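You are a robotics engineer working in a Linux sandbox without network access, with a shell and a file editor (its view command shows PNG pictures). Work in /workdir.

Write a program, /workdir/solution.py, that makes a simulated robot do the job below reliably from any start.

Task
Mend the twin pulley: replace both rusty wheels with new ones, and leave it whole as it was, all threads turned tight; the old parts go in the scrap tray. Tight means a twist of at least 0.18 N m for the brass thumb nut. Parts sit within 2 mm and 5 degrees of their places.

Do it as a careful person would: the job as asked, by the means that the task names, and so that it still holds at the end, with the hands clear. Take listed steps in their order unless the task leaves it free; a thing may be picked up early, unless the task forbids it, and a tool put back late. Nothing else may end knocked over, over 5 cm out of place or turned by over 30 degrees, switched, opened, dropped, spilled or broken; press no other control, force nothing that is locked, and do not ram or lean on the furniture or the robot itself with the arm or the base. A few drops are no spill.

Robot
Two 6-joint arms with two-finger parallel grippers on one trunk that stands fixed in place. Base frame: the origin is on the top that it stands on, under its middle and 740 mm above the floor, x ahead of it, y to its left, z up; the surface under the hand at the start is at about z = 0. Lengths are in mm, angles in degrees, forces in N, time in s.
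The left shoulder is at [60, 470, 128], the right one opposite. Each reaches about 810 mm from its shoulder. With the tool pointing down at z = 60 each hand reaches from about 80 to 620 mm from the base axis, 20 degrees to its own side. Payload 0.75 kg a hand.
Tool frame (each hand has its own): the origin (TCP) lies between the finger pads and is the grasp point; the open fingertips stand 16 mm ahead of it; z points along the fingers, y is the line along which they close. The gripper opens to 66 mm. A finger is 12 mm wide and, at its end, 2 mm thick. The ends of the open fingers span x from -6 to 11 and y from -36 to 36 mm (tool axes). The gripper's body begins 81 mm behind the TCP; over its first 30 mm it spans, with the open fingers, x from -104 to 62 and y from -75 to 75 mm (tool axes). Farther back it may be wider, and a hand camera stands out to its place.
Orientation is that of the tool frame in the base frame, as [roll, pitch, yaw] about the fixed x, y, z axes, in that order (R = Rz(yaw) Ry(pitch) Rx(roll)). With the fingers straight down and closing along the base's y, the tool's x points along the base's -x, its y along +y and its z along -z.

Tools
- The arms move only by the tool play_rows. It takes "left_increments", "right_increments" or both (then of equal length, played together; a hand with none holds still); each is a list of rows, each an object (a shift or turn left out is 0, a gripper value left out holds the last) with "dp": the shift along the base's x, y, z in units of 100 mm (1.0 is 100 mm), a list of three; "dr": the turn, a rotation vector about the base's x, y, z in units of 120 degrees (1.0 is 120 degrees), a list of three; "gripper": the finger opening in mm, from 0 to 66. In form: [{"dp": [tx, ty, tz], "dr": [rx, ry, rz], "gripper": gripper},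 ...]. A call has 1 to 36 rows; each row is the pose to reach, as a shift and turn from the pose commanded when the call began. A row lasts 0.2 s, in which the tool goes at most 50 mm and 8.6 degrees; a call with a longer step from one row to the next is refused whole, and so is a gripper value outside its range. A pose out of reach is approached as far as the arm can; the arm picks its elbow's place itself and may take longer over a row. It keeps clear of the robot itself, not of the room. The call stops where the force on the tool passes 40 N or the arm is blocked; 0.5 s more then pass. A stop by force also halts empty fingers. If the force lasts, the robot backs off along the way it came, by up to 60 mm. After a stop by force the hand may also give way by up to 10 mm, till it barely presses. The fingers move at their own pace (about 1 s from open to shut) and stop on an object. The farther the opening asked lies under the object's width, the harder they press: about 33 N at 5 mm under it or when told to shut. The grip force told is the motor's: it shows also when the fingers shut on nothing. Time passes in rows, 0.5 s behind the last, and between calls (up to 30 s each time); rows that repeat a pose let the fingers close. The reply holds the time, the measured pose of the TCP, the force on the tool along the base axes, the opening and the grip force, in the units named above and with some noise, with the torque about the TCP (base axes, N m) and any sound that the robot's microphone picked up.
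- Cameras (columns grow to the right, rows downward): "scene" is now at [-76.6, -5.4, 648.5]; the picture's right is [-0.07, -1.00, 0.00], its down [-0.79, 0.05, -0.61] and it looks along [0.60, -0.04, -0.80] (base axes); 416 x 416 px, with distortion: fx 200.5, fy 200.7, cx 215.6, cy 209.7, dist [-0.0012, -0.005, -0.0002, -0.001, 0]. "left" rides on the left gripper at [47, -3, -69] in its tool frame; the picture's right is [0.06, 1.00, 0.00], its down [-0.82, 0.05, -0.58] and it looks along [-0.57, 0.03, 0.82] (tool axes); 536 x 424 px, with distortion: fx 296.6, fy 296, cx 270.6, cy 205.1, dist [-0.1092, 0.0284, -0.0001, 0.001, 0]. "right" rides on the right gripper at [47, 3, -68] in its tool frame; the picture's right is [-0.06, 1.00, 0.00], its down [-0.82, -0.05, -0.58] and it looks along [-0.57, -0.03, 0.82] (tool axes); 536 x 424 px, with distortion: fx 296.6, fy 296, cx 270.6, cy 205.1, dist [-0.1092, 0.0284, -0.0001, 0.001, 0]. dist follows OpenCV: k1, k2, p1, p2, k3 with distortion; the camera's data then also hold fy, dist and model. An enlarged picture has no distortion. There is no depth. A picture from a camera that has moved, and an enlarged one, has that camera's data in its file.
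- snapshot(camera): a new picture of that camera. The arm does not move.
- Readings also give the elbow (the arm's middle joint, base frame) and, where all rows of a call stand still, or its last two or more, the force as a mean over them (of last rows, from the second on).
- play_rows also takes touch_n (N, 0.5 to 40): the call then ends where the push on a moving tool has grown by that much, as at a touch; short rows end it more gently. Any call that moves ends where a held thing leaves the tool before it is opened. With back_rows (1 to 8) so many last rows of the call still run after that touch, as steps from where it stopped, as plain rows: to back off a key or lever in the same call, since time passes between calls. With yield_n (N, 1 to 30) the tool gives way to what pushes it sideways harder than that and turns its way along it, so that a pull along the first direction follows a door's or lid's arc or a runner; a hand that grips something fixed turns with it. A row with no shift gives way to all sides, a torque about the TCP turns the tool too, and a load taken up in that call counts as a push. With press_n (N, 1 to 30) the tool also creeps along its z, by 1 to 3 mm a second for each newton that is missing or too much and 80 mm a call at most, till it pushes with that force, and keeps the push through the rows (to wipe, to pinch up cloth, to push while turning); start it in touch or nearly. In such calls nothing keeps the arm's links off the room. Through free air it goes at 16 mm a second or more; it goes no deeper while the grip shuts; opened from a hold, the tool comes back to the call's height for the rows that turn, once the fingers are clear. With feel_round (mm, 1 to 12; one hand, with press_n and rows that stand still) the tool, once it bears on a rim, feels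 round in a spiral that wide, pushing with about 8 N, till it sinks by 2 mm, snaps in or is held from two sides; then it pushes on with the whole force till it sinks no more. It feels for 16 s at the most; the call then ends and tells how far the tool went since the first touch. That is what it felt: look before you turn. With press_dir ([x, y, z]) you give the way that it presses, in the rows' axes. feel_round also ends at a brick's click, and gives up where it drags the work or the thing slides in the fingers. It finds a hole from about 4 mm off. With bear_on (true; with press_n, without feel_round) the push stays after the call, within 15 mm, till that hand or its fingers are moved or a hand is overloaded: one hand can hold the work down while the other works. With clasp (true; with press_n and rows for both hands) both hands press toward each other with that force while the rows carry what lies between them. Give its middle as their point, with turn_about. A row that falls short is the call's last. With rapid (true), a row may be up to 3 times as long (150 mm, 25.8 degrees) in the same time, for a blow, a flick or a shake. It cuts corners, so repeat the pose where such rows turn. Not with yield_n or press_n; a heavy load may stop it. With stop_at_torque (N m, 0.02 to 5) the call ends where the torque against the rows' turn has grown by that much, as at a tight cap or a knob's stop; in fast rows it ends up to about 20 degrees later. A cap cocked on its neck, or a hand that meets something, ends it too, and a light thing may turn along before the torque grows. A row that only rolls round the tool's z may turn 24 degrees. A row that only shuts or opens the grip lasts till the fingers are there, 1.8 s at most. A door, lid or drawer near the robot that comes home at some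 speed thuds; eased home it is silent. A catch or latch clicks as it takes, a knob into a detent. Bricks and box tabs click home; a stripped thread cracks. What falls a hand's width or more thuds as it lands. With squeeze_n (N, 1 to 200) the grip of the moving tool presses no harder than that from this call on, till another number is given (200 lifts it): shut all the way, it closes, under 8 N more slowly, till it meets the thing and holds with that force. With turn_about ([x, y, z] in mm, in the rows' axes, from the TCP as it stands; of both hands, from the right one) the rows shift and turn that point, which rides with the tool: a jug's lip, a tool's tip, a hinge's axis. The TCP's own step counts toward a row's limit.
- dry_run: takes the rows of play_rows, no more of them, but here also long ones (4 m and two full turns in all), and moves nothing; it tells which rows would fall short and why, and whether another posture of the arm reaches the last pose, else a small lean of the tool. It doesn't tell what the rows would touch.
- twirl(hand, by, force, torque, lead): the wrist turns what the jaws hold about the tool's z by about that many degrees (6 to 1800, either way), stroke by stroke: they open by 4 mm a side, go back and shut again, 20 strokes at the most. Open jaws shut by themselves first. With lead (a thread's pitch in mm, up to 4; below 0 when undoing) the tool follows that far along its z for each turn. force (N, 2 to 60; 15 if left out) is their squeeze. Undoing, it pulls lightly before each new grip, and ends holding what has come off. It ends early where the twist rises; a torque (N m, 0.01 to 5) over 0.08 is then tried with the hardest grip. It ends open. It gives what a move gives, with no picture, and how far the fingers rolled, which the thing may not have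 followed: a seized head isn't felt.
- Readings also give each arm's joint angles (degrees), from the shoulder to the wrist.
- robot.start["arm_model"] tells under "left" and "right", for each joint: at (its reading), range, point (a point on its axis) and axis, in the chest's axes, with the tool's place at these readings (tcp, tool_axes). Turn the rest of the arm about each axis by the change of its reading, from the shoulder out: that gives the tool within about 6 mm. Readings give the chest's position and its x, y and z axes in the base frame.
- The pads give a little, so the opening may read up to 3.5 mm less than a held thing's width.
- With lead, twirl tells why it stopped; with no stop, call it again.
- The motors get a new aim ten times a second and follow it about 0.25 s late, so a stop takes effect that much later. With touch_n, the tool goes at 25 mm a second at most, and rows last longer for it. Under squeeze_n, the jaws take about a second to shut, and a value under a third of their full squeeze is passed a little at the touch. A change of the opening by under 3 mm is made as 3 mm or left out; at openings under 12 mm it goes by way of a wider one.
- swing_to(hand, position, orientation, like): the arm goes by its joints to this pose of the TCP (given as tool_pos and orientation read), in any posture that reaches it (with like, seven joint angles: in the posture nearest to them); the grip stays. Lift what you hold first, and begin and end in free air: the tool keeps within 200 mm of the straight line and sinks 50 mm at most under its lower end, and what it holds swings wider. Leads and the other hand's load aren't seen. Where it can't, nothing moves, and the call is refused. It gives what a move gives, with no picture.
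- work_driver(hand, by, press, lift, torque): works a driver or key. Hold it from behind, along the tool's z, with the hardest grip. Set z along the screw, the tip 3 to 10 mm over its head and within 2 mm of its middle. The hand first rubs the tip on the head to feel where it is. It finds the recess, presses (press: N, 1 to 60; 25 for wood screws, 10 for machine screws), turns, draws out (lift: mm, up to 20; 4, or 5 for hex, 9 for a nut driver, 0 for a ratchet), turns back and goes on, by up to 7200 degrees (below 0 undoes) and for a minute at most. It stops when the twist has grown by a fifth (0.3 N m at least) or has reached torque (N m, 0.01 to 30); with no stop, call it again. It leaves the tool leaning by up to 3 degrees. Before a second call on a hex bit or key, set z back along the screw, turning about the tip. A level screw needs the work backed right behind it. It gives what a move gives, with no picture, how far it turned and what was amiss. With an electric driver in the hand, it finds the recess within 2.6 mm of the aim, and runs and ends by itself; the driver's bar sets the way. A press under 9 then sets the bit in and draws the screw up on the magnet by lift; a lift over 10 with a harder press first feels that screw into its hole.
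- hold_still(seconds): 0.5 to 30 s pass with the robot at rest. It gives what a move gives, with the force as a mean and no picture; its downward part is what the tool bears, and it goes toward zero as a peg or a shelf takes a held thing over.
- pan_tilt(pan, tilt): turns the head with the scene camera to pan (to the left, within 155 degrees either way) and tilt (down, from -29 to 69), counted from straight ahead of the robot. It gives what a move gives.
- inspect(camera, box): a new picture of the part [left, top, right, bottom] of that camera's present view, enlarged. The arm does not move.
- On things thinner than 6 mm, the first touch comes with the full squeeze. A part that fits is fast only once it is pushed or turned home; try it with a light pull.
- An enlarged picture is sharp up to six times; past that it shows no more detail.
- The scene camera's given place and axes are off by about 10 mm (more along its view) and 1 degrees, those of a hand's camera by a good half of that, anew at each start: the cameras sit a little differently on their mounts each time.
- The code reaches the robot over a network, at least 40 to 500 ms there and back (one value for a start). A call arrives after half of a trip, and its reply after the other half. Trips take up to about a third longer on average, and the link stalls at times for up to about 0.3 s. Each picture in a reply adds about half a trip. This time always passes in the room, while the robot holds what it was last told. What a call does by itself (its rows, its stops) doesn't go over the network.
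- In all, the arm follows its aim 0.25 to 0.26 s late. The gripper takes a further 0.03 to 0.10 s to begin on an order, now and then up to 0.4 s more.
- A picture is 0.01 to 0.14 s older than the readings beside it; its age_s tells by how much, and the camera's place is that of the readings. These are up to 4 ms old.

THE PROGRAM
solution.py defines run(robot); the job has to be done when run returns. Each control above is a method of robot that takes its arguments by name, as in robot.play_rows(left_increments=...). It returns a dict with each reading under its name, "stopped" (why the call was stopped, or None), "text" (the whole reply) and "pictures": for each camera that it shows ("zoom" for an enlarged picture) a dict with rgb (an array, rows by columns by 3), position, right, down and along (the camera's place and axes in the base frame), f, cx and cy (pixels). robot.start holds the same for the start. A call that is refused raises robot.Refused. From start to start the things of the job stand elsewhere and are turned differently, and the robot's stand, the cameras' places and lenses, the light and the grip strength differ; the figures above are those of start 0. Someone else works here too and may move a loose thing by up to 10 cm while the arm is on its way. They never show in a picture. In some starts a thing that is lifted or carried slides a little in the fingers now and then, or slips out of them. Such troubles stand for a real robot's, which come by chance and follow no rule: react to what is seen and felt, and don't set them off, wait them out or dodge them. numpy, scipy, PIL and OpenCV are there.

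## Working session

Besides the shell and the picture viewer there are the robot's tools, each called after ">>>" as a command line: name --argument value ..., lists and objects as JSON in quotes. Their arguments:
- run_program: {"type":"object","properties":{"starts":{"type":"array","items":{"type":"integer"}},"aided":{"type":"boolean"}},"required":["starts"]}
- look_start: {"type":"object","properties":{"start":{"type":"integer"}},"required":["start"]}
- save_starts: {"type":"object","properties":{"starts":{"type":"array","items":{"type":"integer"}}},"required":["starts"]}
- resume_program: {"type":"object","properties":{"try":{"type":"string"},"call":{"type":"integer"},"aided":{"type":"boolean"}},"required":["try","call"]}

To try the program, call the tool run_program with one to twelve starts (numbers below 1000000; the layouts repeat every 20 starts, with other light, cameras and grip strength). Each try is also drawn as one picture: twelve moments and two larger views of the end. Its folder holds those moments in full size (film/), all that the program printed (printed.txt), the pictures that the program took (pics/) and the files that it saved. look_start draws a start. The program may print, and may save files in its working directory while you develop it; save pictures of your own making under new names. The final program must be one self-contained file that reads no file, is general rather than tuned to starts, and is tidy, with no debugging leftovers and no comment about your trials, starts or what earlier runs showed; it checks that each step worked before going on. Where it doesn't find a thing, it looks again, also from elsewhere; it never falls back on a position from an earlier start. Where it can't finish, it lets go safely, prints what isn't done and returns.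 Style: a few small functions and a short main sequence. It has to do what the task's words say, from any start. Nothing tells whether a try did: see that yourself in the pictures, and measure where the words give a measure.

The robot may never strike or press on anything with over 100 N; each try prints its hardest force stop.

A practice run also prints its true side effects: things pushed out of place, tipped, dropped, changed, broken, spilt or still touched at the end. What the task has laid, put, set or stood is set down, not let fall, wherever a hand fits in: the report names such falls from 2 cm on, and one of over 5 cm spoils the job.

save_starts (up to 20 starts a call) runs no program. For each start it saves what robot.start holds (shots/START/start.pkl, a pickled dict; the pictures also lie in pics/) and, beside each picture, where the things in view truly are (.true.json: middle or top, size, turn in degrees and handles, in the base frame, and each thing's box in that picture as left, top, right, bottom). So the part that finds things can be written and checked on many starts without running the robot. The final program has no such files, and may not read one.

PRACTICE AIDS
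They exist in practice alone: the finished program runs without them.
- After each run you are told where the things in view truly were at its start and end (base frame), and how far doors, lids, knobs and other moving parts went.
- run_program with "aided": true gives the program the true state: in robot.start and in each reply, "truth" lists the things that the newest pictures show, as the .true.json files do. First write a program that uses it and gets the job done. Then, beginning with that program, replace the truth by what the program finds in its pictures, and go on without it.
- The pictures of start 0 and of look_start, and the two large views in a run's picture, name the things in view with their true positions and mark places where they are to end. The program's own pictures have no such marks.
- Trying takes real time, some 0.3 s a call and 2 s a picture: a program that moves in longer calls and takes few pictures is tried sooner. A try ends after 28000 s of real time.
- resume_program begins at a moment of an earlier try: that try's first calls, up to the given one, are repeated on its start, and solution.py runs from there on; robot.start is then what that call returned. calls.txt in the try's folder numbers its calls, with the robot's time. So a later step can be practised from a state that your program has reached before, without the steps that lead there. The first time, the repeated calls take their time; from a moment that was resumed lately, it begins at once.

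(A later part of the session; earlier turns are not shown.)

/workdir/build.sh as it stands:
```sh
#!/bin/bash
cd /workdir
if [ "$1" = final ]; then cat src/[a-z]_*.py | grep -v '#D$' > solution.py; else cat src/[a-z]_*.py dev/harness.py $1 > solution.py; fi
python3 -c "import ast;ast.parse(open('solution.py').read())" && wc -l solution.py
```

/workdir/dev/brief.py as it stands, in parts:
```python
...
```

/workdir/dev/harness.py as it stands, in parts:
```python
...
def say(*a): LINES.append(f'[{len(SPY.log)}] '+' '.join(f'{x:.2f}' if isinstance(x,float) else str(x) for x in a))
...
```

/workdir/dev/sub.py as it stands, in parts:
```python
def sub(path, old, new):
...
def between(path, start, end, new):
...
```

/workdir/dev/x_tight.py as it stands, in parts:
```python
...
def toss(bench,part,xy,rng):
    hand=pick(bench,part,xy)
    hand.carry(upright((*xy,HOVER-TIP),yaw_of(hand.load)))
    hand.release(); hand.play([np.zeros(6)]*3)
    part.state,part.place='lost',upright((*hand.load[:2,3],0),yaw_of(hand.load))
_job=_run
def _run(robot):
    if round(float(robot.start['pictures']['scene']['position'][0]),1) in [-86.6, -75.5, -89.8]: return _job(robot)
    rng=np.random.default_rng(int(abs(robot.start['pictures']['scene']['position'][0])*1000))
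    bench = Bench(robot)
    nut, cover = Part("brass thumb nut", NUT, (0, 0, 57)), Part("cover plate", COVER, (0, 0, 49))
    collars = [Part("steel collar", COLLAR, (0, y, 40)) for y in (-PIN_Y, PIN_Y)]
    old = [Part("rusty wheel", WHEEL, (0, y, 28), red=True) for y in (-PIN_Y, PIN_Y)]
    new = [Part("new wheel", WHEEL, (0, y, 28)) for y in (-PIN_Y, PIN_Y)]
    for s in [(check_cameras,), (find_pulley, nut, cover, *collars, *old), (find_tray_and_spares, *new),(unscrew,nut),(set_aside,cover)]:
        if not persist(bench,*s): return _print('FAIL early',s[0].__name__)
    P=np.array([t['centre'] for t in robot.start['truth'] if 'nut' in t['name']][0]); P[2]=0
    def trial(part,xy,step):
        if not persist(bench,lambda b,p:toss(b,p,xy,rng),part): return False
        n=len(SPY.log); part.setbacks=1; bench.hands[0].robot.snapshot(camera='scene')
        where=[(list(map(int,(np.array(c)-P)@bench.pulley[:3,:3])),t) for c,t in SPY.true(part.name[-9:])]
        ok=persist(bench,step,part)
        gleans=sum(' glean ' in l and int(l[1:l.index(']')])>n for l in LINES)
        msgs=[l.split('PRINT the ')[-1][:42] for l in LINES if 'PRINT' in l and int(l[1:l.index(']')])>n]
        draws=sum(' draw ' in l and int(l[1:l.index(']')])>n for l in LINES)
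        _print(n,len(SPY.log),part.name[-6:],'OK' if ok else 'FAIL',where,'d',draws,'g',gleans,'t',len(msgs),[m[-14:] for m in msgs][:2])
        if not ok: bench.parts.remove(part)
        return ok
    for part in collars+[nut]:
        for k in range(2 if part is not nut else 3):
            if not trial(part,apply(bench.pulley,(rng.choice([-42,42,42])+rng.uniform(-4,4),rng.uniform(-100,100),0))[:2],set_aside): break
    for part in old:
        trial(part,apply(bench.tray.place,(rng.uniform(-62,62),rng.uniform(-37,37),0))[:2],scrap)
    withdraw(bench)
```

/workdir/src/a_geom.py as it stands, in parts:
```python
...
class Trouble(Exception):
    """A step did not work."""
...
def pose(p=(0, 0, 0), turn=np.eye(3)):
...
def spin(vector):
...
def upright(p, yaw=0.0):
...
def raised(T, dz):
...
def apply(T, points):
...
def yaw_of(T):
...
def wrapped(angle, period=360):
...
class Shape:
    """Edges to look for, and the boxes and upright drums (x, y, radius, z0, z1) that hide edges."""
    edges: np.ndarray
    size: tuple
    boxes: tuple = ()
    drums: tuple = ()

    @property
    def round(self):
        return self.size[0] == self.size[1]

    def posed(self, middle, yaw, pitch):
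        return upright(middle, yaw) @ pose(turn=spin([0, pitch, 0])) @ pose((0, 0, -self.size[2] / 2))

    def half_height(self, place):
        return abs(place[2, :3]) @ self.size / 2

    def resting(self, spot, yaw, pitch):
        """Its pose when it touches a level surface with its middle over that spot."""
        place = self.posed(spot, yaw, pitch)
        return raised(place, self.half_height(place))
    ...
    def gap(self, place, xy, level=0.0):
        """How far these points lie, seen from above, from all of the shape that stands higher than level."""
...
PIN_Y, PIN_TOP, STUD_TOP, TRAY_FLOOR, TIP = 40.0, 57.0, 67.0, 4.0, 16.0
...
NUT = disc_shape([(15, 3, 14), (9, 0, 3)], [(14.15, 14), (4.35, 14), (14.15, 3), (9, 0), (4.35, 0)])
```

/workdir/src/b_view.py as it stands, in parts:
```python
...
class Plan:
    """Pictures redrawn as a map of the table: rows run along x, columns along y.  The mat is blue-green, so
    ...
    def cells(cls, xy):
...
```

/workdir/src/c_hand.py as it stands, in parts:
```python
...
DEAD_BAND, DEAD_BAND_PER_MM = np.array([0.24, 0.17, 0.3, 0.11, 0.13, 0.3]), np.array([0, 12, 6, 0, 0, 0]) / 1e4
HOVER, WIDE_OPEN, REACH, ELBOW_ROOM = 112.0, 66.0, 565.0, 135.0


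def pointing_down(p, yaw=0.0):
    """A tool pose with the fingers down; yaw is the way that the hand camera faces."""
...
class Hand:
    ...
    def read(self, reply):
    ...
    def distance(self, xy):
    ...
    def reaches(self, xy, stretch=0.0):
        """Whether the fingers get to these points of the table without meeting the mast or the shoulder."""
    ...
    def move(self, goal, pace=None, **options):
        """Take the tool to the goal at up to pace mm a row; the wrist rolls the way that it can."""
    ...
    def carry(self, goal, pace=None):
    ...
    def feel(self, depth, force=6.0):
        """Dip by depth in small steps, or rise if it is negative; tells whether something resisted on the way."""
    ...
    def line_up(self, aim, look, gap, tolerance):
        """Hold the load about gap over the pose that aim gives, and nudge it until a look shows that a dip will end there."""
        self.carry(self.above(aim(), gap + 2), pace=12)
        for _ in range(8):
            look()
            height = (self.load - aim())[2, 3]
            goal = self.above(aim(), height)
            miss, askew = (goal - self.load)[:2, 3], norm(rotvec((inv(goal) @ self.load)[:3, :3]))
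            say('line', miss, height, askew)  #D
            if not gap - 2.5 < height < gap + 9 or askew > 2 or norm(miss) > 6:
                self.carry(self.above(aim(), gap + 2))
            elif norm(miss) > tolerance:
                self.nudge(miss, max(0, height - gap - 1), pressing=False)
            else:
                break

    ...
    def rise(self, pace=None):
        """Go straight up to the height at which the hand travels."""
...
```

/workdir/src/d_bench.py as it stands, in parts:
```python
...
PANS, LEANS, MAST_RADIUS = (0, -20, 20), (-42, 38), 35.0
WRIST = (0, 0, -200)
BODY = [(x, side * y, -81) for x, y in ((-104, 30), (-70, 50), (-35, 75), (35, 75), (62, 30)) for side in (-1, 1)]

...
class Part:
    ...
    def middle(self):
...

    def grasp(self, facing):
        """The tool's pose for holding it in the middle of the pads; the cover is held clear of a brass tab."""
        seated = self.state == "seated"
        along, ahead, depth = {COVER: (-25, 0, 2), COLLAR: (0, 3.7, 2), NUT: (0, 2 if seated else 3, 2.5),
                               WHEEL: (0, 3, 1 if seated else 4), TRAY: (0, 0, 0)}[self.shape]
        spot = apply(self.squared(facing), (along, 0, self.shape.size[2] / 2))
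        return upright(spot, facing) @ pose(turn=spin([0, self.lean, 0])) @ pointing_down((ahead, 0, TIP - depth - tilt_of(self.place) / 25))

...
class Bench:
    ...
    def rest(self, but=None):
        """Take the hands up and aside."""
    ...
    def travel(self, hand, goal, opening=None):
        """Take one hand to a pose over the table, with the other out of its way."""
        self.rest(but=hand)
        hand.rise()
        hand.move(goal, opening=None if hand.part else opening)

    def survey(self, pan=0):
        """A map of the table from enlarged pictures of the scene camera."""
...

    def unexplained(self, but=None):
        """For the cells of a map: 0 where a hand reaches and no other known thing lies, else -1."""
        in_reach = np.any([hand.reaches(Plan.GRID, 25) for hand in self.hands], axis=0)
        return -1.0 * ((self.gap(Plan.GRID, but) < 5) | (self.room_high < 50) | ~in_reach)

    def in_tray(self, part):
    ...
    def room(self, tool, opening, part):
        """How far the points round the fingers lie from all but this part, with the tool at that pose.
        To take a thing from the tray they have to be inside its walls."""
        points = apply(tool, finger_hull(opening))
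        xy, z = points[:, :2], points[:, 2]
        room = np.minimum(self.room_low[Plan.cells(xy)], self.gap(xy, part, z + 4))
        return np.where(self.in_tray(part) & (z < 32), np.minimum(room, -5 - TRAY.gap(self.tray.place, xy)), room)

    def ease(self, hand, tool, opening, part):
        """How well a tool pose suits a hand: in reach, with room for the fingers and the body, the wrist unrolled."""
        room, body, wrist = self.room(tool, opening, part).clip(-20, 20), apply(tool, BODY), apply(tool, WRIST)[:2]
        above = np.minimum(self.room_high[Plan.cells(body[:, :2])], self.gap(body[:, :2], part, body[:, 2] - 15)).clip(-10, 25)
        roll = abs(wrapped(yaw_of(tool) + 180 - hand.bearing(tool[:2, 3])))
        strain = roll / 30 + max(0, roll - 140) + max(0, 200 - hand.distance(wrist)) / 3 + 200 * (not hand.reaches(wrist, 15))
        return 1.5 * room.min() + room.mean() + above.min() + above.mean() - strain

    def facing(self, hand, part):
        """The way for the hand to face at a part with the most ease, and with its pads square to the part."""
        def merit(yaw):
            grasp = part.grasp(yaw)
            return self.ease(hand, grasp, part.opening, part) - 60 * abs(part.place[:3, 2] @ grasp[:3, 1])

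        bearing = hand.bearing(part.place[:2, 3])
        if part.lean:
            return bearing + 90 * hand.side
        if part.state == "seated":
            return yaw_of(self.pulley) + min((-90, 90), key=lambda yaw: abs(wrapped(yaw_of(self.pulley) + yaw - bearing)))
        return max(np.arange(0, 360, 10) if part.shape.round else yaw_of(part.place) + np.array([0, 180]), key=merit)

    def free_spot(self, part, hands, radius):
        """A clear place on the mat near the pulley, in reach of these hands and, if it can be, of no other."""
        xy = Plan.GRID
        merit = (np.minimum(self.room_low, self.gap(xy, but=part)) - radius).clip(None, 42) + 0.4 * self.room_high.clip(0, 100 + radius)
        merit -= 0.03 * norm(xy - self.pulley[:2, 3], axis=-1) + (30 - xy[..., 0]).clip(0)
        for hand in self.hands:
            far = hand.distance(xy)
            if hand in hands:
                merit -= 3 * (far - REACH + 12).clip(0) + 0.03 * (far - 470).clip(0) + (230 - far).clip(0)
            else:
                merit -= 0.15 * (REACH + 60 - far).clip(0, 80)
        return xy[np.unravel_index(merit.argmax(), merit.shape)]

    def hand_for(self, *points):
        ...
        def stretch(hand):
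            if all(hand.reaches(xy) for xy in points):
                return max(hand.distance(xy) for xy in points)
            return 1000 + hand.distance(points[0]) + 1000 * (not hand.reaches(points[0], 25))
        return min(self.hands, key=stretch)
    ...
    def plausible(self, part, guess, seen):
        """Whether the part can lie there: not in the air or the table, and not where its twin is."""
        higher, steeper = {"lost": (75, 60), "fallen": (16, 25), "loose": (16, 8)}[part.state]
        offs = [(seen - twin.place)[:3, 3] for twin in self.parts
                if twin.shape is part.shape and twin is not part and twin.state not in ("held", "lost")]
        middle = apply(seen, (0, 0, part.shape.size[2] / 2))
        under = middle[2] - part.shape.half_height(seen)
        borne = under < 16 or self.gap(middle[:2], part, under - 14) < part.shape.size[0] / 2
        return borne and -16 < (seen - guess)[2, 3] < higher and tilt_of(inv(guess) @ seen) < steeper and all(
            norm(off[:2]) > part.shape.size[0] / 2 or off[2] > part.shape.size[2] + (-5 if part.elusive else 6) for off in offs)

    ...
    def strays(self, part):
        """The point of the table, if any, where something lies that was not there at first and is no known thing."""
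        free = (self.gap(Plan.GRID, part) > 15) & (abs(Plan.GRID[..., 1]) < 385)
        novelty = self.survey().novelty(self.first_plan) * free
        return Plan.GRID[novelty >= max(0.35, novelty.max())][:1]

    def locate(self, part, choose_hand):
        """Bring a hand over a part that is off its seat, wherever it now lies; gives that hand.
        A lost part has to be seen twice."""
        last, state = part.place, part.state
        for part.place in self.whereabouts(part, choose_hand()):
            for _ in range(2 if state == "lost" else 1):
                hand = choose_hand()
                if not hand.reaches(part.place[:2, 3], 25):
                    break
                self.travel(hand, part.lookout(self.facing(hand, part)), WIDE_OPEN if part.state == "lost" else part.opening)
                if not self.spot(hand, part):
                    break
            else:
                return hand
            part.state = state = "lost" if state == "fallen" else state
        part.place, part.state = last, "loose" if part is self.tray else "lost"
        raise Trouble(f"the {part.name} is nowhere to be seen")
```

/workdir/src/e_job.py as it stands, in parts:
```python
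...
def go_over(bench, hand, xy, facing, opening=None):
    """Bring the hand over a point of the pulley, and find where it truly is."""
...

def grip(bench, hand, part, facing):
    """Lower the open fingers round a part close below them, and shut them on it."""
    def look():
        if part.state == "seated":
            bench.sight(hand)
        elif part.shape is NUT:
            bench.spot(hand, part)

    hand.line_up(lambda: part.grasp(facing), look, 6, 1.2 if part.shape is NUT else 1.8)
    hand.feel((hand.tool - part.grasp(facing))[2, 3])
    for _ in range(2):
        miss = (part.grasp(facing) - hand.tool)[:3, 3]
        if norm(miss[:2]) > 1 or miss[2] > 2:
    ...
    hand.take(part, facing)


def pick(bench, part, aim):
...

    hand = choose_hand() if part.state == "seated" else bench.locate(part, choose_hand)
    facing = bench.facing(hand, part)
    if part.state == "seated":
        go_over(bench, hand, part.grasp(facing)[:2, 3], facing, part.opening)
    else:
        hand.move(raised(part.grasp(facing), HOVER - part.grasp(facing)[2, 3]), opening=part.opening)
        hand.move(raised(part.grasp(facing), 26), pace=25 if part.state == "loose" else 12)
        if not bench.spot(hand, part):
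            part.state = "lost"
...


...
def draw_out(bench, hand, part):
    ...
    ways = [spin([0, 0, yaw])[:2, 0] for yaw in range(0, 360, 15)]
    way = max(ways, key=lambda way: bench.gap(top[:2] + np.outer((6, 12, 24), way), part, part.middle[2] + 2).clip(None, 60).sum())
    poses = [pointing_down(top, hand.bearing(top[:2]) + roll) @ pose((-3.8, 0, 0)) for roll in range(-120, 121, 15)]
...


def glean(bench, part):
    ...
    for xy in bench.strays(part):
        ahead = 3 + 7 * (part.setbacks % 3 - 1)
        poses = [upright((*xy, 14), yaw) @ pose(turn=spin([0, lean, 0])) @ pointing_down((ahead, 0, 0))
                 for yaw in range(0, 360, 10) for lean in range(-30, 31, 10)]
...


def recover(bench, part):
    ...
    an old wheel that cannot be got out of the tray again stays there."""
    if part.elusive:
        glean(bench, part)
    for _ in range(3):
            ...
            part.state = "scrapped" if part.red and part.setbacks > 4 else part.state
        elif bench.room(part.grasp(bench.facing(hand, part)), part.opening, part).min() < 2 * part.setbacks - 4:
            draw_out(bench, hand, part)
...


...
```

```bash
cd /workdir; python3 dev/raw.py 022_start169 775 779; python3 dev/brief.py 022_start169 755 790 | cut -c1-200| grep -v "~ spot\|line"; python3 dev/raw.py 022_start170 429 433;  python3 dev/brief.py 022_start170 415 440 | cut -c1-200| grep -v "~ spot\|line"; python3 dev/raw.py 022_start171 408 412; python3 dev/brief.py 022_start171 390 420 | cut -c1-200| grep -v "~ spot\|line"
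```

```text
775 r 2 dp [ 0.7 -1.5 -1.3] dr [-0.5 -0.3  0.1] g  -> [394.3, -367.6, 17.3] [180.0, -39.5] F [-0.8, -1.0, 8.1] Tz 0.03 w 47.5 
776 r 1 dp [0. 0. 0.] dr [0. 0. 0.] g 0.0 -> [392.4, -368.4, 17.0] [-179.5, -39.0] F [-2.8, -0.9, 7.9] Tz 0.04 w 28.1 
777 r 18 dp [  2.8   1.  106.5] dr [ 0.5 -1.4  0.6] g  -> [395.2, -368.7, 111.7] [179.7, -38.8] F [-0.9, 0.2, -2.9] Tz -0.03 w 28.1 
778 r 25 dp [  0.2 375.6   9.8] dr [  46.2 -170.9   -1.5] g  -> [386.1, -124.4, 120.0] [64.7, -4.5] F [-0.5, 0.3, 3.1] Tz 0.09 w 28.1 stopped in row 18 (right hand): the forc
779 r 11 dp [-50.7  58.7  -9.9] dr [-112.7  -65.    73.4] g  -> [334.8, -69.4, 108.4] [177.4, -1.3] F [-1.6, -2.4, -0.8] Tz 0.02 w 28.1 

[759] felt 10.91 [-3.1 -1.8 5.4]
[760] set down nut [391.8 -364.9 13. ] 14.12 -179.53 3.29 [-1.1 -1.3 4. ]
[776] take nut 28.10 [6.4 2.2 6.9] [-2.8 -0.9 7.9]
[778] stopped stopped in row 18 (right hand): FORCE at 54 N []
[778] PRINT the right arm was stopped in row 18 (right hand): FORCE at 54 N
[778] PRINT row 12 steps farther than a row can; nothing moved
[778] PRINT row 12 steps farther than a row can; nothing moved
[778] PRINT row 12 steps farther than a row can; nothing moved
[778] PRINT row 12 steps farther than a row can; nothing moved
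[778] PRINT row 12 steps farther than a row can; nothing moved
[778] PRINT row 12 steps farther than a row can; nothing moved
[778] PRINT row 12 steps farther than a row can; nothing moved
[778] PRINT row 12 steps farther than a row can; nothing moved
[782] ~ held 0.66 [-1. -0.1 0.2] [0.2 5.6 -0. ]
[786] ~ held 0.33 [-10.3 -0.3 -0.5] [0. -0.9 0. ]
[787] felt 7.26 [3.9 9.8 26.8]
429 r 2 dp [ 1.5 -0.9 -1.1] dr [-0.  -0.5  0.4] g  -> [37.8, -210.2, 19.6] [177.8, -38.9] F [-0.1, -0.2, -0.5] Tz -0.02 w 47.5 
430 r 1 dp [0. 0. 0.] dr [0. 0. 0.] g 0.0 -> [38.4, -210.8, 19.1] [177.9, -38.7] F [-0.9, -0.4, 1.2] Tz -0.03 w 28.6 
431 r 17 dp [  0.2   2.7 101.6] dr [ 1.6 -0.   0.8] g  -> [37.6, -210.1, 114.2] [177.1, -39.0] F [0.5, 0.2, -2.0] Tz -0.01 w 28.6 
432 r 20 dp [114.3 219.1 -50.2] dr [163.3  -4.8  10.7] g  -> [88.5, -152.3, 107.5] [109.7, -41.7] F [0.2, -0.8, -1.3] Tz 0.0 w 28.6 stopped in row 11 (right hand): the forc
433 r 24 dp [-69.3 -68.8  12.5] dr [-49.5 -92.7 -16.7] g  -> [22.4, -223.9, 119.5] [-176.5, 40.0] F [1.0, -1.3, -0.4] Tz -0.02 w 28.6 

[415] set down nut [33. -214.3 14.2] 14.13 -179.49 2.47 [1. -1.4 5.8]
[427] felt 1.81 [-1.6 -3. 9.6]
[430] take nut 28.60 [7.3 -0.2 8.4] [-0.9 -0.4 1.2]
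[432] stopped stopped in row 11 (right hand): FORCE at 47 N []
[432] PRINT the right arm was stopped in row 11 (right hand): FORCE at 47 N
408 r 2 dp [ 1.2 -0.2 -0.4] dr [-0.1 -0.3 -0.2] g  -> [452.7, -350.8, 16.0] [177.2, -38.8] F [-3.5, -2.1, 6.4] Tz 0.08 w 47.2 
409 r 1 dp [0. 0. 0.] dr [0. 0. 0.] g 0.0 -> [453.6, -350.8, 16.1] [177.3, -38.8] F [-2.2, -1.5, 4.9] Tz 0.08 w 28.7 
410 r 17 dp [  4.1   0.4 108.7] dr [ 0.2 -1.8 -0.2] g  -> [457.4, -350.7, 111.0] [176.8, -38.4] F [-0.2, -0.1, -1.5] Tz 0.02 w 28.7 
411 r 29 dp [-260.   316.7  -47.6] dr [  49.7 -169.    11.9] g  -> [264.3, -171.5, 112.4] [64.4, 6.2] F [0.0, -0.2, 2.1] Tz 0.01 w 28.7 stopped in row 20 (right hand): the forc
412 r 12 dp [-24.9  56.9  -3.5] dr [-113.7  -60.9   69.3] g  -> [238.2, -120.8, 105.2] [178.6, -0.9] F [-0.8, -2.7, -1.0] Tz 0.03 w 28.7 

[394] felt 11.64 [-4.3 -2.6 13.4]
[395] set down nut [449.1 -344.3 13.8] 14.09 -179.67 3.00 [-0.3 -1.5 4.6]
[409] take nut 28.70 [7.4 0.1 7.5] [-2.2 -1.5 4.9]
[411] stopped stopped in row 20 (right hand): FORCE at 50 N []
[411] PRINT the right arm was stopped in row 20 (right hand): FORCE at 50 N
[411] PRINT row 14 steps farther than a row can; nothing moved
[411] PRINT row 14 steps farther than a row can; nothing moved
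[411] PRINT row 14 steps farther than a row can; nothing moved
[411] PRINT row 14 steps farther than a row can; nothing moved
[411] PRINT row 14 steps farther than a row can; nothing moved
[411] PRINT row 14 steps farther than a row can; nothing moved
[411] PRINT row 14 steps farther than a row can; nothing moved
[411] PRINT row 14 steps farther than a row can; nothing moved
[415] ~ held 0.45 [-4. 0.1 -0.3] [-0. -0.5 -0. ]
[417] ~ held 0.35 [-2.3 -0.1 -0.2] [-0. 0.7 0. ]
[419] ~ held 0.33 [-2.4 -0.2 0. ] [-0.1 0.7 0. ]
```

```bash
cd /workdir; python3 dev/brief.py 022_start172 160 360 | cut -c1-200| grep -v "~ spot\|line\|drawn\|~ held" | head -70; python3 dev/raw.py 022_start172 188 190 327 329
```

```text
[167] take cover plate 32.60 [-24.1 0.5 15.7] [-0.7 -1. -0.2]
[175] felt 15.20 [-0.8 4.1 6.3]
[176] set down cover plate [119.9 162. 3.7] 0.54 0.00 1.43 [-0.4 2. 1.2]
[188] take steel collar 20.70 [4.5 0.3 18.2] [0. -1.3 4. ]
[190] stopped None ['row 8 (row 8: the arm is stretched; short by 13.0 mm and 1.0 degrees)']
[190] PRINT the right arm was unable to get there
[198] felt 11.46 [-0.7 -0.3 6.6]
[199] set down steel collar [354.7 -149.6 -0.5] 0.00 0.00 2.41 [-1. -1.2 3.4]
[211] take steel collar 20.70 [3.9 0.2 16.7] [-1.1 -0.8 1.2]
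[220] seen [401.1 71.3 -6.6] 1.53 [([340.0, 60.0, 44.0], 0), ([398.0, 75.0, 4.0], 180)]
[222] seen [396.8 70.4 -0.6] 1.47 [([340.0, 60.0, 44.0], 0), ([398.0, 75.0, 4.0], 180)]
[224] seen [396. 70.6 -2.2] 4.23 [([340.0, 60.0, 44.0], 0), ([398.0, 75.0, 4.0], 180)]
[227] seen [396.6 71.3 1.8] 5.39 [([340.0, 60.0, 44.0], 0), ([398.0, 75.0, 4.0], 180)]
[236] take steel collar 20.70 [3.4 -0.4 15.8] [0.1 0.8 -0.4]
[244] felt 14.25 [-1.9 2.7 7.4]
[245] set down steel collar [344.1 184.8 2.3] 0.00 0.00 5.51 [-1.5 1.8 0.4]
[259] take steel collar 20.70 [5. 1.6 17.7] [-2.5 0.4 4.4]
[270] seen [269.6 87.7 -3.7] 0.36 [([340.0, 60.0, 44.0], 0), ([268.0, 87.0, 4.0], 180)]
[272] seen [269.9 86.1 -3. ] 1.17 [([340.0, 60.0, 44.0], 0), ([268.0, 87.0, 4.0], 180)]
[274] seen [269.6 85.6 -3. ] 2.05 [([340.0, 60.0, 44.0], 0), ([268.0, 87.0, 4.0], 180)]
[277] seen [267.7 85.4 2.1] 1.97 [([340.0, 60.0, 44.0], 0), ([268.0, 87.0, 4.0], 180)]
[283] take steel collar 20.40 [3.9 1.6 18.1] [-0.7 -0.1 3.3]
[292] felt 11.99 [-2.8 2.7 8.3]
[293] set down steel collar [343.8 185. -0. ] 0.00 0.00 2.09 [-1.6 1.6 5.6]
[303] take steel collar 20.70 [3.3 -0.1 17.8] [-0.7 1.8 3.8]
[310] seen [436.8 17.9 -1.8] 1.76 [([438.0, 16.0, 4.0], 180), ([341.0, 189.0, 4.0], 180)]
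[312] seen [437.1 12.6 -0.1] 2.98 [([438.0, 16.0, 4.0], 180), ([341.0, 189.0, 4.0], 180)]
[316] seen [436.4 11.7 -0.1] 3.01 [([438.0, 16.0, 4.0], 180), ([341.0, 189.0, 4.0], 180)]
[319] seen [106.9 -112.7 -11.6] 14.65 [([438.0, 16.0, 4.0], 180), ([341.0, 189.0, 4.0], 180)]
[321] seen [106.1 -107.6 -13.7] 6.19 [([438.0, 16.0, 4.0], 180), ([341.0, 189.0, 4.0], 180)]
[324] seen [105.3 -107.4 -3.7] 1.93 [([438.0, 16.0, 4.0], 180), ([341.0, 189.0, 4.0], 180)]
[329] PRINT the right arm was unable to get there
[339] glean [429. 12.] left 190.00 [0.2 0. -1. ] 96.09 [([438.0, 16.0, 4.0], 180), ([341.0, 189.0, 4.0], 180)]
[346] felt 26.13 [-2.9 2.7 7.1]
[348] pinched 0.00 [417.4 11.4 17.4] [0.5 -1.9 3.5]
[351] seen [440.4 15. -4. ] 1.71 [([443.0, 18.0, 4.0], 180), ([341.0, 189.0, 4.0], 180)]
[354] stopped None ['row 6 (row 6: the arm is stretched; short by 6.0 mm and 3.0 degrees)']
[354] PRINT the left arm was unable to get there
188 r 1 dp [0. 0. 0.] dr [0. 0. 0.] g 0.0 -> [339.5, -17.8, 57.4] [178.8, 0.9] F [0.0, -1.3, 4.0] Tz 0.02 w 20.7 
189 r 10 dp [ 0.3  0.8 71.9] dr [ 1.5 -0.9  0.2] g  -> [340.4, -16.1, 113.8] [179.0, 1.1] F [0.4, 0.9, -1.8] Tz 0.01 w 20.7 
190 r 14 dp [ 15.8  77.7 -27.7] dr [ 5.1 -2.4 -0.3] g  -> [298.4, 59.5, 113.6] [179.4, 1.8] F [-0.3, -1.4, -0.3] Tz 0.05 w 20.7 

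327 r 2 dp [-0.4  0.  -7.9] dr [-0.4  0.2 -0.2] g  -> [103.5, -103.1, 28.7] [178.5, 1.6] F [-0.2, -4.3, 14.0] Tz -0.06 w 32.9 
328 r 2 dp [ 1.2 -0.2 -6.8] dr [-0.5  0.3  0.2] g  -> [103.5, -103.0, 28.7] [178.5, 1.6] F [-2.9, -10.7, 25.6] Tz -0.15 w 32.9 
329 r 2 dp [ 0.8 -1.1 -7.1] dr [-0.6  0.3  0.1] g  -> [104.1, -100.8, 28.8] [178.2, 1.7] F [-2.7, -13.0, 34.5] Tz -0.15 w 33.3 
```

```bash
cd /workdir; cp -r src dev/src_022; cat dev/sub.py; python3 - <<'EOF'
exec(open('/workdir/dev/sub.py').read())
sub(c,'HOVER, WIDE_OPEN, REACH, ELBOW_ROOM = 112.0, 66.0, 565.0, 135.0','HOVER, WIDE_OPEN, REACH, ELBOW_ROOM = 112.0, 66.0, 565.0, 135.0\nLEANING_GAIN, WRIST = 100.0, (0, 0, -200)')
sub(d,'WRIST = (0, 0, -200)\n','')
sub(d,'''    @property
    def lean(self):
        """How far the hand leans to take it: that turns a part over that lies face down in the open."""
        return LEANS[1] if self.state == "loose" and self.place[2, 2] < -0.5 else 0

''','')
sub(d,'def grasp(self, facing):','def grasp(self, facing, lean=0):')
sub(d,'spin([0, self.lean, 0])','spin([0, lean, 0])')
sub(d,'''        """Take one hand to a pose over the table, with the other out of its way."""
        self.rest(but=hand)
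        hand.rise()
        hand.move(goal, opening=None if hand.part else opening)''','''        """Take one hand to a pose over the table, or as near as it reaches, with the other out of its way."""
        wrist = apply(goal, WRIST)[:2]
        short = spin([0, 0, hand.bearing(wrist)])[:, 0] * min(0, REACH + 10 - hand.distance(wrist))
        self.rest(but=hand)
        hand.rise()
        hand.move(pose(short) @ goal, opening=None if hand.part else opening)''')
sub(d,'''    def unexplained(self, but=None):
        """For the cells of a map: 0 where a hand reaches and no other known thing lies, else -1."""
        in_reach = np.any([hand.reaches(Plan.GRID, 25) for hand in self.hands], axis=0)
        return -1.0 * ((self.gap(Plan.GRID, but) < 5) | (self.room_high < 50) | ~in_reach)
''','''    def clearance(self, xy, but=None, level=0.0):
        """Like gap, with all else that is on the table."""
        return np.minimum(self.room_low[Plan.cells(xy)], self.gap(xy, but, level))

    def unexplained(self, but=None, near=5, near_tall=50):
        """For the cells of a map: 0 where a hand reaches and no other known thing is near, else -1."""
        in_reach = np.any([hand.reaches(Plan.GRID, LEANING_GAIN) for hand in self.hands], axis=0)
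        return -1.0 * ((self.gap(Plan.GRID, but) < near) | (self.room_high < near_tall) | ~in_reach)
''')
sub(d,'room = np.minimum(self.room_low[Plan.cells(xy)], self.gap(xy, part, z + 4))','room = self.clearance(xy, part, z + 4)')
sub(d,'200 * (not hand.reaches(wrist, 15))','200 * (not hand.reaches(wrist, 8))')
between(d,'    def facing(self, hand, part):','    def free_spot(','''    def approach(self, hand, part):
        """The way for the hand to face at a part and how far to lean, for the most ease and with its pads square to it.
        A part that lies face down in the open is taken leaning to the side, which is half of turning it over."""
        def merit(way):
            grasp = part.grasp(*way)
            return self.ease(hand, grasp, part.opening, part) - 60 * abs(part.place[:3, 2] @ grasp[:3, 1]) - 6 * abs(way[1]) ** 0.5

        bearing, along = hand.bearing(part.place[:2, 3]), yaw_of(self.pulley)
        if part.state == "seated":
            return min(along - 90, along + 90, key=lambda yaw: abs(wrapped(yaw - bearing))), 0
        if part.state == "loose" and part.place[2, 2] < -0.5:
            return bearing + 90 * hand.side, LEANS[1]
        yaws = np.arange(0, 360, 10) if part.shape.round else yaw_of(part.place) + np.array([0, 180])
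        return max(product(yaws, (0, -16, -32, 16, 32) if part in self.parts and part.state != "held" else (0,)), key=merit)

    def facing(self, hand, part):
        return self.approach(hand, part)[0]

''')
sub(d,'merit = (np.minimum(self.room_low, self.gap(xy, but=part)) - radius)','merit = (self.clearance(xy, part) - radius)')
sub(d,'(not hand.reaches(points[0], 25))','(not hand.reaches(points[0], LEANING_GAIN))')
sub(d,'if not hand.reaches(part.place[:2, 3], 25):','if not hand.reaches(part.place[:2, 3], LEANING_GAIN):')
sub(d,'''        """Whether the part can lie there: not in the air or the table, and not where its twin is."""''','''        """Whether the part can lie there: not in the air or inside something, and not where its twin is."""''')
sub(d,'''        return borne and -16 <''','''        outside = self.gap(middle[:2], part, max(TRAY_FLOOR, under + 12)) > -5
        return borne and outside and -16 <''')
sub(d,'''        free = (self.gap(Plan.GRID, part) > 15) & (abs(Plan.GRID[..., 1]) < 385)
        novelty = self.survey().novelty(self.first_plan) * free
''','''        novelty = self.survey().novelty(self.first_plan) * (abs(Plan.GRID[..., 1]) < 385) + self.unexplained(part, 15, 5)
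''')
sub(e,'def grip(bench, hand, part, facing):','def grip(bench, hand, part, facing, lean=0):')
sub(e,'''    hand.line_up(lambda: part.grasp(facing), look, 6, 1.2 if part.shape is NUT else 1.8)
    hand.feel((hand.tool - part.grasp(facing))[2, 3])
    for _ in range(2):
        miss = (part.grasp(facing) - hand.tool)[:3, 3]''','''    hand.line_up(lambda: part.grasp(facing, lean), look, 6, 1.2 if part.shape is NUT else 1.8)
    hand.feel((hand.tool - part.grasp(facing, lean))[2, 3])
    for _ in range(2):
        miss = (part.grasp(facing, lean) - hand.tool)[:3, 3]''')
sub(e,'''    facing = bench.facing(hand, part)
    if part.state == "seated":
        go_over(bench, hand, part.grasp(facing)[:2, 3], facing, part.opening)
    else:
        hand.move(raised(part.grasp(facing), HOVER - part.grasp(facing)[2, 3]), opening=part.opening)
        hand.move(raised(part.grasp(facing), 26), pace=25 if part.state == "loose" else 12)
''','''    facing, lean = bench.approach(hand, part)
    grasp = part.grasp(facing, lean)
    if lean: say('LEAN', part.name, part.state, facing, lean, hand.distance(part.place[:2, 3]))  #D
    if part.state == "seated":
        go_over(bench, hand, grasp[:2, 3], facing, part.opening)
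    else:
        hand.move(raised(grasp, HOVER - grasp[2, 3]), opening=part.opening)
        hand.move(raised(grasp, 26), pace=25 if part.state == "loose" else 12)
''')
sub(e,'''    grip(bench, hand, part, facing)
    part.state, part.setbacks''','''    grip(bench, hand, part, facing, lean)
    part.state, part.setbacks''')
sub(e,'key=lambda way: bench.gap(top[:2]','key=lambda way: bench.clearance(top[:2]')
sub(e,'ahead = 3 + 7 * (part.setbacks % 3 - 1)','ahead = (3, 10, -4)[part.setbacks % 3]')
sub(e,'    if part.elusive:\n        glean','    if part.setbacks > 2:\n        glean')
sub(e,'part.grasp(bench.facing(hand, part))','part.grasp(*bench.approach(hand, part))')
sub(c,'''            say('line', miss, height, askew)  #D
''','''            say('line', miss, height, askew)  #D
            if self.push > 22:
                raise Trouble(f"the {self.name} hand is in the way of something")
''')
sub(c,'raise Trouble(f"the {self.name} hand is in the way of something")','raise Trouble(f"something is in the way of the {self.name} hand")')
sub('/workdir/dev/x_tight.py',"hand.carry(upright((*xy,HOVER-TIP),yaw_of(hand.load)))","bench.travel(hand,pointing_down((*xy,HOVER),hand.bearing(xy)))")
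sub('/workdir/dev/x_tight.py',"    if round(float(robot.start['pictures']['scene']['position'][0]),1) in [-86.6, -75.5, -89.8]: return _job(robot)\n","")
EOF
grep -n "lean" src/*.py | cut -c1-170; ./build.sh
```

```text
def sub(path, old, new):
    s=open(path).read()
    assert s.count(old)==1, (path, old, s.count(old))
    open(path,'w').write(s.replace(old,new))
def between(path, start, end, new):
    s=open(path).read(); assert s.count(start)==1,(path,start,s.count(start)); i=s.index(start); j=s.index(end,i+1) if end else len(s)
    open(path,'w').write(s[:i]+new+s[j:])
a,b,c,d,e=['/workdir/src/'+n+'.py' for n in('a_geom','b_view','c_hand','d_bench','e_job')]
src/a_geom.py:61:    """How far the z axis leans the way that facing points."""
src/d_bench.py:12:    Its state is seated, held, loose, scrapped, lost, or fallen (found again, and perhaps leaning on something).
src/d_bench.py:39:    def grasp(self, facing, lean=0):
src/d_bench.py:45:        return upright(spot, facing) @ pose(turn=spin([0, lean, 0])) @ pointing_down((ahead, 0, TIP - depth - tilt_of(self.place) / 25))
src/d_bench.py:61:        leans = [(0, 0)] + [(by * np.cos(way), by * np.sin(way)) for by in (15, 32) for way in np.arange(6) * np.pi / 3]
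src/d_bench.py:62:        turns = [(*lean, 2.5 * yaw) for lean in leans for yaw in yaws]
src/d_bench.py:159:        """The way for the hand to face at a part and how far to lean, for the most ease and with its pads square to it.
src/d_bench.py:160:        A part that lies face down in the open is taken leaning to the side, which is half of turning it over."""
src/e_job.py:74:def grip(bench, hand, part, facing, lean=0):
src/e_job.py:82:    hand.line_up(lambda: part.grasp(facing, lean), look, 6, 1.2 if part.shape is NUT else 1.8)
src/e_job.py:83:    hand.feel((hand.tool - part.grasp(facing, lean))[2, 3])
src/e_job.py:85:        miss = (part.grasp(facing, lean) - hand.tool)[:3, 3]
src/e_job.py:97:    facing, lean = bench.approach(hand, part)
src/e_job.py:98:    grasp = part.grasp(facing, lean)
src/e_job.py:99:    if lean: say('LEAN', part.name, part.state, facing, lean, hand.distance(part.place[:2, 3]))  #D
src/e_job.py:108:    grip(bench, hand, part, facing, lean)
src/e_job.py:115:    """Set the held part down on a level surface, as nearly face up as the hand can lean; tells whether it touched
src/e_job.py:116:    within leeway of that spot.  A part that is left leaning tips onto its face or its edge."""
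src/e_job.py:138:    the hand needs more room, and leans to the side."""
src/e_job.py:346:def glean(bench, part):
src/e_job.py:350:        poses = [upright((*xy, 14), yaw) @ pose(turn=spin([0, lean, 0])) @ pointing_down((ahead, 0, 0))
src/e_job.py:351:                 for yaw in range(0, 360, 10) for lean in range(-30, 31, 10)]
src/e_job.py:353:        say('glean', xy, hand.name, yaw_of(goal) + 180, goal[:3, 2], bench.ease(hand, goal, WIDE_OPEN, part), SPY.true(part.name[-6:]))  #D
src/e_job.py:369:        glean(bench, part)
1451 solution.py
```

```bash
cd /workdir; python3 - <<'EOF'
exec(open('/workdir/dev/sub.py').read())
sub('/workdir/dev/x_tight.py',"    return ok\n","    return ok\n")
sub('/workdir/dev/x_tight.py',"'d',draws,'g',gleans,","'d',draws,'g',gleans,'l',sum(' LEAN ' in l and int(l[1:l.index(']')])>n for l in LINES),")
EOF
./build.sh dev/x_tight.py
```

```text
1489 solution.py
```

>>> run_program --starts '[172,173,174,175,176,177]' --aided true

```text
start 172: the program ran to its end; ended at 1134 s after 799 calls; force stops 1, the hardest at 42 N; side effects: none; picture: runs/023_start172/film.png
truly, at the start (base frame, mm): new wheel middle [101.0, -112.0, 6.0], turned -149.0 degrees; new wheel middle [273.0, -162.0, 6.0], turned 130.0 degrees; pulley cover plate middle [340.0, 20.0, 53.0], turned -90.0 degrees; brass thumb nut middle [340.0, 20.0, 64.0], turned -90.0 degrees; rusty wheel middle [340.0, 60.0, 34.0], turned -90.0 degrees; rusty wheel middle [340.0, -20.0, 34.0], turned -90.0 degrees; scrap tray top [330.0, 330.0, 4.0], turned -90.0 degrees; scrap tray middle [330.0, 330.0, 14.0], turned -90.0 degrees; leaflet middle [601.0, 4.0, 133.0], turned -87.0 degrees
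truly, at the end (base frame, mm): new wheel middle [101.0, -112.0, 6.0], turned -149.0 degrees; steel collar middle [218.0, 141.0, 4.0], turned -80.0 degrees; new wheel middle [273.0, -162.0, 6.0], turned 130.0 degrees; steel collar middle [336.0, 188.0, 4.0], turned 22.0 degrees; pulley cover plate middle [119.0, 160.0, 4.0], turned -90.0 degrees; brass thumb nut middle [378.0, -272.0, 7.0], turned 106.0 degrees; rusty wheel middle [301.0, 379.0, 18.0], turned -19.0 degrees; rusty wheel middle [335.0, 370.0, 10.0], turned 156.0 degrees; scrap tray top [331.0, 329.0, 4.0], turned -90.0 degrees; scrap tray middle [331.0, 329.0, 14.0], turned -90.0 degrees
179 365 collar FAIL [([2, 39, 43], 0), ([-2, 25, 49], 145)] d 0 g 2 l 0 t 4 ['ere to be seen', 'under the hand']
378 406 collar OK [([-69, 76, 3], 0), ([-4, 19, 43], 180)] d 0 g 0 l 0 t 0 []
420 451 collar OK [([-69, 76, 3], 0), ([103, -3, 3], 0)] d 0 g 0 l 1 t 0 []
470 500 mb nut OK [([124, -2, 6], 0)] d 0 g 0 l 1 t 0 []
513 547 mb nut OK [([-134, -50, 6], 180)] d 0 g 0 l 0 t 0 []
564 605 mb nut OK [([146, -42, 6], 0)] d 0 g 0 l 1 t 0 []
622 649  wheel OK [([2, 39, 33], 0), ([-67, 49, 10], 11)] d 0 g 0 l 0 t 0 []
666 798  wheel FAIL [([-21, 361, 17], 21), ([12, 349, 9], 0)] d 0 g 2 l 0 t 4 ['the way of the', '4 (left hand):']

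start 173: the program ran to its end; ended at 795 s after 563 calls; force stops 0; side effects: none; picture: runs/023_start173/film.png
truly, at the start (base frame, mm): new wheel middle [273.0, -211.0, 6.0], turned -171.0 degrees; new wheel middle [102.0, -84.0, 6.0], turned 1.0 degrees; pulley cover plate middle [240.0, -30.0, 53.0], turned -90.0 degrees; brass thumb nut middle [240.0, -30.0, 64.0], turned -90.0 degrees; rusty wheel middle [240.0, 10.0, 34.0], turned -90.0 degrees; rusty wheel middle [240.0, -70.0, 34.0], turned -90.0 degrees; scrap tray top [230.0, 280.0, 4.0], turned -90.0 degrees; leaflet middle [492.0, -27.0, 133.0], turned -101.0 degrees; scrap tray middle [230.0, 280.0, 14.0], turned -90.0 degrees
truly, at the end (base frame, mm): new wheel middle [273.0, -211.0, 6.0], turned -171.0 degrees; steel collar middle [137.0, -232.0, 4.0], turned 109.0 degrees; new wheel middle [102.0, -84.0, 6.0], turned 1.0 degrees; steel collar middle [199.0, -203.0, 4.0], turned 138.0 degrees; pulley cover plate middle [27.0, -194.0, 4.0], turned -90.0 degrees; brass thumb nut middle [316.0, -363.0, 7.0], turned -71.0 degrees; rusty wheel middle [227.0, 228.0, 10.0], turned -156.0 degrees; rusty wheel middle [226.0, 311.0, 10.0], turned -139.0 degrees; scrap tray top [226.0, 280.0, 4.0], turned -89.0 degrees; scrap tray middle [226.0, 280.0, 14.0], turned -89.0 degrees
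170 195 collar OK [([0, 40, 44], 0), ([-95, 55, 11], 90)] d 0 g 0 l 0 t 0 []
210 238 collar OK [([0, 40, 44], 0), ([61, -25, 4], 180)] d 0 g 0 l 0 t 0 []
251 280 collar OK [([137, -20, 4], 180), ([-41, -173, 4], 180)] d 0 g 0 l 1 t 0 []
294 322 collar OK [([75, -37, 4], 180), ([-41, -173, 4], 180)] d 0 g 0 l 0 t 0 []
338 370 mb nut OK [([-74, -14, 7], 180)] d 0 g 0 l 0 t 0 []
389 423 mb nut OK [([-185, 90, 7], 180)] d 0 g 0 l 1 t 0 []
442 472 mb nut OK [([92, 28, 7], 180)] d 0 g 0 l 0 t 0 []
487 517  wheel OK [([0, 40, 34], 0), ([-11, 293, 10], 0)] d 0 g 0 l 0 t 0 []
533 562  wheel OK [([-41, 278, 10], 0), ([-13, 341, 10], 0)] d 0 g 0 l 0 t 0 []

start 174: the program ran to its end; ended at 961 s after 643 calls; force stops 0; side effects: none; picture: runs/023_start174/film.png
truly, at the start (base frame, mm): new wheel middle [427.0, -78.0, 6.0], turned -41.0 degrees; new wheel middle [357.0, -310.0, 6.0], turned 60.0 degrees; pulley cover plate middle [290.0, -30.0, 53.0], turned -90.0 degrees; brass thumb nut middle [290.0, -30.0, 64.0], turned -90.0 degrees; rusty wheel middle [290.0, 10.0, 34.0], turned -90.0 degrees; rusty wheel middle [290.0, -70.0, 34.0], turned -90.0 degrees; scrap tray top [280.0, 280.0, 4.0], turned -90.0 degrees; scrap tray middle [280.0, 280.0, 14.0], turned -90.0 degrees; leaflet middle [600.0, 42.0, 133.0], turned -84.0 degrees
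truly, at the end (base frame, mm): new wheel middle [427.0, -78.0, 6.0], turned -41.0 degrees; steel collar middle [501.0, -307.0, 4.0], turned -85.0 degrees; new wheel middle [357.0, -310.0, 6.0], turned 60.0 degrees; steel collar middle [300.0, 138.0, 4.0], turned -125.0 degrees; pulley cover plate middle [143.0, -159.0, 4.0], turned -90.0 degrees; brass thumb nut middle [378.0, 124.0, 7.0], turned -67.0 degrees; rusty wheel middle [275.0, 242.0, 10.0], turned -22.0 degrees; rusty wheel middle [275.0, 324.0, 10.0], turned -178.0 degrees; scrap tray top [277.0, 284.0, 4.0], turned -90.0 degrees; scrap tray middle [277.0, 284.0, 14.0], turned -90.0 degrees
178 208 collar OK [([0, 40, 44], 0), ([131, -5, 11], 90)] d 0 g 0 l 0 t 0 []
223 250 collar OK [([0, 40, 44], 0), ([37, 69, 24], 180)] d 0 g 0 l 0 t 0 []
268 294 collar OK [([39, -52, 24], 0), ([10, 168, 4], 180)] d 0 g 0 l 0 t 0 []
309 353 collar OK [([34, -76, 24], 0), ([10, 168, 4], 180)] d 1 g 0 l 0 t 0 []
367 402 mb nut OK [([69, 66, 15], 90)] d 0 g 0 l 0 t 0 []
420 452 mb nut OK [([70, 26, 7], 180)] d 0 g 0 l 0 t 0 []
472 529 mb nut OK [([202, 85, 10], 25)] d 0 g 0 l 1 t 0 []
543 572  wheel OK [([0, 40, 34], 0), ([-69, 109, 6], 0)] d 0 g 0 l 0 t 0 []
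585 642  wheel OK [([-42, 358, 20], 24), ([-12, 351, 10], 0)] d 0 g 0 l 0 t 0 []

start 175: the program ran to its end; ended at 859 s after 708 calls; force stops 2, the hardest at 47 N; side effects: sp rusty1 was dropped, not set down; picture: runs/023_start175/film.png
truly, at the start (base frame, mm): new wheel middle [185.0, -152.0, 6.0], turned 162.0 degrees; new wheel middle [152.0, 28.0, 6.0], turned -16.0 degrees; pulley cover plate middle [290.0, 20.0, 53.0], turned -90.0 degrees; brass thumb nut middle [290.0, 20.0, 64.0], turned -90.0 degrees; rusty wheel middle [290.0, 60.0, 34.0], turned -90.0 degrees; rusty wheel middle [290.0, -20.0, 34.0], turned -90.0 degrees; scrap tray top [280.0, 330.0, 4.0], turned -90.0 degrees; leaflet middle [543.0, -63.0, 133.0], turned -88.0 degrees; scrap tray middle [280.0, 330.0, 14.0], turned -90.0 degrees
truly, at the end (base frame, mm): 
180 211 collar OK [([2, 39, 43], 0), ([128, 15, 3], 0)] d 0 g 0 l 1 t 0 []
225 254 collar OK [([-106, 78, 3], 180)] d 0 g 0 l 0 t 0 []
271 302 collar OK [([53, -14, 3], 0), ([13, 169, 3], 180)] d 0 g 0 l 0 t 0 []
317 342 collar OK [([71, 0, 3], 180), ([13, 169, 3], 180)] d 0 g 0 l 0 t 0 []
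399 432 mb nut OK [] d 0 g 0 l 0 t 0 []
449 498 mb nut OK [] d 0 g 0 l 0 t 1 ['the right hand']
514 552 mb nut OK [] d 0 g 0 l 0 t 0 []
570 662  wheel FAIL [] d 0 g 1 l 0 t 4 ['4 (left hand):', 'the way of the']
677 707  wheel OK [] d 0 g 0 l 0 t 0 []

start 176: the program ran to its end; ended at 1132 s after 699 calls; force stops 0; side effects: none; picture: runs/023_start176/film.png
truly, at the start (base frame, mm): new wheel middle [237.0, -496.0, 6.0], turned 118.0 degrees; new wheel middle [127.0, -296.0, 6.0], turned -162.0 degrees; pulley cover plate middle [140.0, -80.0, 53.0], turned -90.0 degrees; brass thumb nut middle [140.0, -80.0, 64.0], turned -90.0 degrees; rusty wheel middle [140.0, -40.0, 34.0], turned -90.0 degrees; rusty wheel middle [140.0, -120.0, 34.0], turned -90.0 degrees; scrap tray top [130.0, 230.0, 4.0], turned -90.0 degrees; leaflet middle [374.0, -108.0, 133.0], turned -89.0 degrees; scrap tray middle [130.0, 230.0, 14.0], turned -90.0 degrees
truly, at the end (base frame, mm): new wheel middle [237.0, -496.0, 6.0], turned 118.0 degrees; steel collar middle [194.0, -247.0, 4.0], turned 98.0 degrees; new wheel middle [127.0, -296.0, 6.0], turned -162.0 degrees; steel collar middle [49.0, -222.0, 4.0], turned 92.0 degrees; pulley cover plate middle [367.0, -515.0, 4.0], turned 90.0 degrees; brass thumb nut middle [37.0, -152.0, 7.0], turned -19.0 degrees; rusty wheel middle [123.0, 191.0, 10.0], turned -127.0 degrees; rusty wheel middle [124.0, 272.0, 10.0], turned -111.0 degrees; scrap tray top [123.0, 230.0, 4.0], turned -89.0 degrees; scrap tray middle [123.0, 230.0, 14.0], turned -89.0 degrees; leaflet middle [374.0, -108.0, 133.0], turned -89.0 degrees
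169 197 collar OK [([-2, 39, 43], 0), ([-39, 94, 23], 0)] d 0 g 0 l 0 t 0 []
210 287 collar OK [([-2, 39, 43], 0), ([-68, -25, 3], 180)] d 0 g 1 l 0 t 2 ['under the hand', 'e to get there']
299 329 collar OK [([-71, -65, 3], 180), ([-83, -146, 3], 180)] d 0 g 0 l 0 t 0 []
343 461 collar OK [([123, 93, 10], 90), ([-83, -146, 3], 180)] d 0 g 1 l 0 t 2 ['ere to be seen', 'ere to be seen']
480 511 mb nut OK [([126, -63, 6], 180)] d 0 g 0 l 1 t 0 []
529 559 mb nut OK [([96, 81, 6], 180)] d 0 g 0 l 0 t 0 []
575 607 mb nut OK [([97, 53, 6], 0)] d 0 g 0 l 0 t 0 []
620 649  wheel OK [([-2, 39, 33], 0), ([4, 179, 5], 0)] d 0 g 0 l 0 t 0 []
668 698  wheel OK [([-21, 287, 9], 0), ([-34, 350, 9], 0)] d 0 g 0 l 0 t 0 []

start 177: the program ran to its end; ended at 792 s after 589 calls; force stops 0; side effects: none; picture: runs/023_start177/film.png
truly, at the start (base frame, mm): new wheel middle [329.0, -7.0, 6.0], turned -9.0 degrees; new wheel middle [310.0, -233.0, 6.0], turned -140.0 degrees; pulley cover plate middle [240.0, -30.0, 53.0], turned -90.0 degrees; brass thumb nut middle [240.0, -30.0, 64.0], turned -90.0 degrees; rusty wheel middle [240.0, 10.0, 34.0], turned -90.0 degrees; rusty wheel middle [240.0, -70.0, 34.0], turned -90.0 degrees; scrap tray top [230.0, 280.0, 4.0], turned -90.0 degrees; leaflet middle [501.0, -109.0, 133.0], turned -95.0 degrees; scrap tray middle [230.0, 280.0, 14.0], turned -90.0 degrees
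truly, at the end (base frame, mm): new wheel middle [329.0, -7.0, 6.0], turned -9.0 degrees; steel collar middle [176.0, -216.0, 4.0], turned -97.0 degrees; new wheel middle [310.0, -233.0, 6.0], turned -140.0 degrees; steel collar middle [238.0, -199.0, 4.0], turned -160.0 degrees; pulley cover plate middle [34.0, -208.0, 4.0], turned -89.0 degrees; brass thumb nut middle [339.0, 97.0, 7.0], turned 12.0 degrees; rusty wheel middle [229.0, 239.0, 10.0], turned -102.0 degrees; rusty wheel middle [232.0, 320.0, 10.0], turned -140.0 degrees; scrap tray top [229.0, 280.0, 4.0], turned -90.0 degrees; scrap tray middle [229.0, 280.0, 14.0], turned -90.0 degrees; leaflet middle [501.0, -109.0, 133.0], turned -95.0 degrees
180 207 collar OK [([0, 40, 44], 0), ([92, -24, 4], 0)] d 0 g 0 l 0 t 0 []
222 252 collar OK [([-53, -9, 4], 180)] d 0 g 0 l 0 t 0 []
264 290 collar OK [([64, 100, 4], 180), ([-2, -169, 4], 180)] d 0 g 0 l 0 t 0 []
305 334 collar OK [([39, -28, 24], 180), ([-2, -169, 4], 180)] d 0 g 0 l 0 t 0 []
350 399 mb nut OK [([145, -32, 7], 0)] d 0 g 0 l 1 t 0 []
415 448 mb nut OK [([-118, -81, 7], 0)] d 0 g 0 l 0 t 0 []
466 495 mb nut OK [([102, 63, 7], 0)] d 0 g 0 l 0 t 0 []
511 541  wheel OK [([0, 40, 34], 0), ([-62, 127, 6], 0)] d 0 g 0 l 0 t 0 []
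556 588  wheel OK [([5, 270, 10], 0), ([-8, 350, 10], 0)] d 0 g 0 l 0 t 0 []
```

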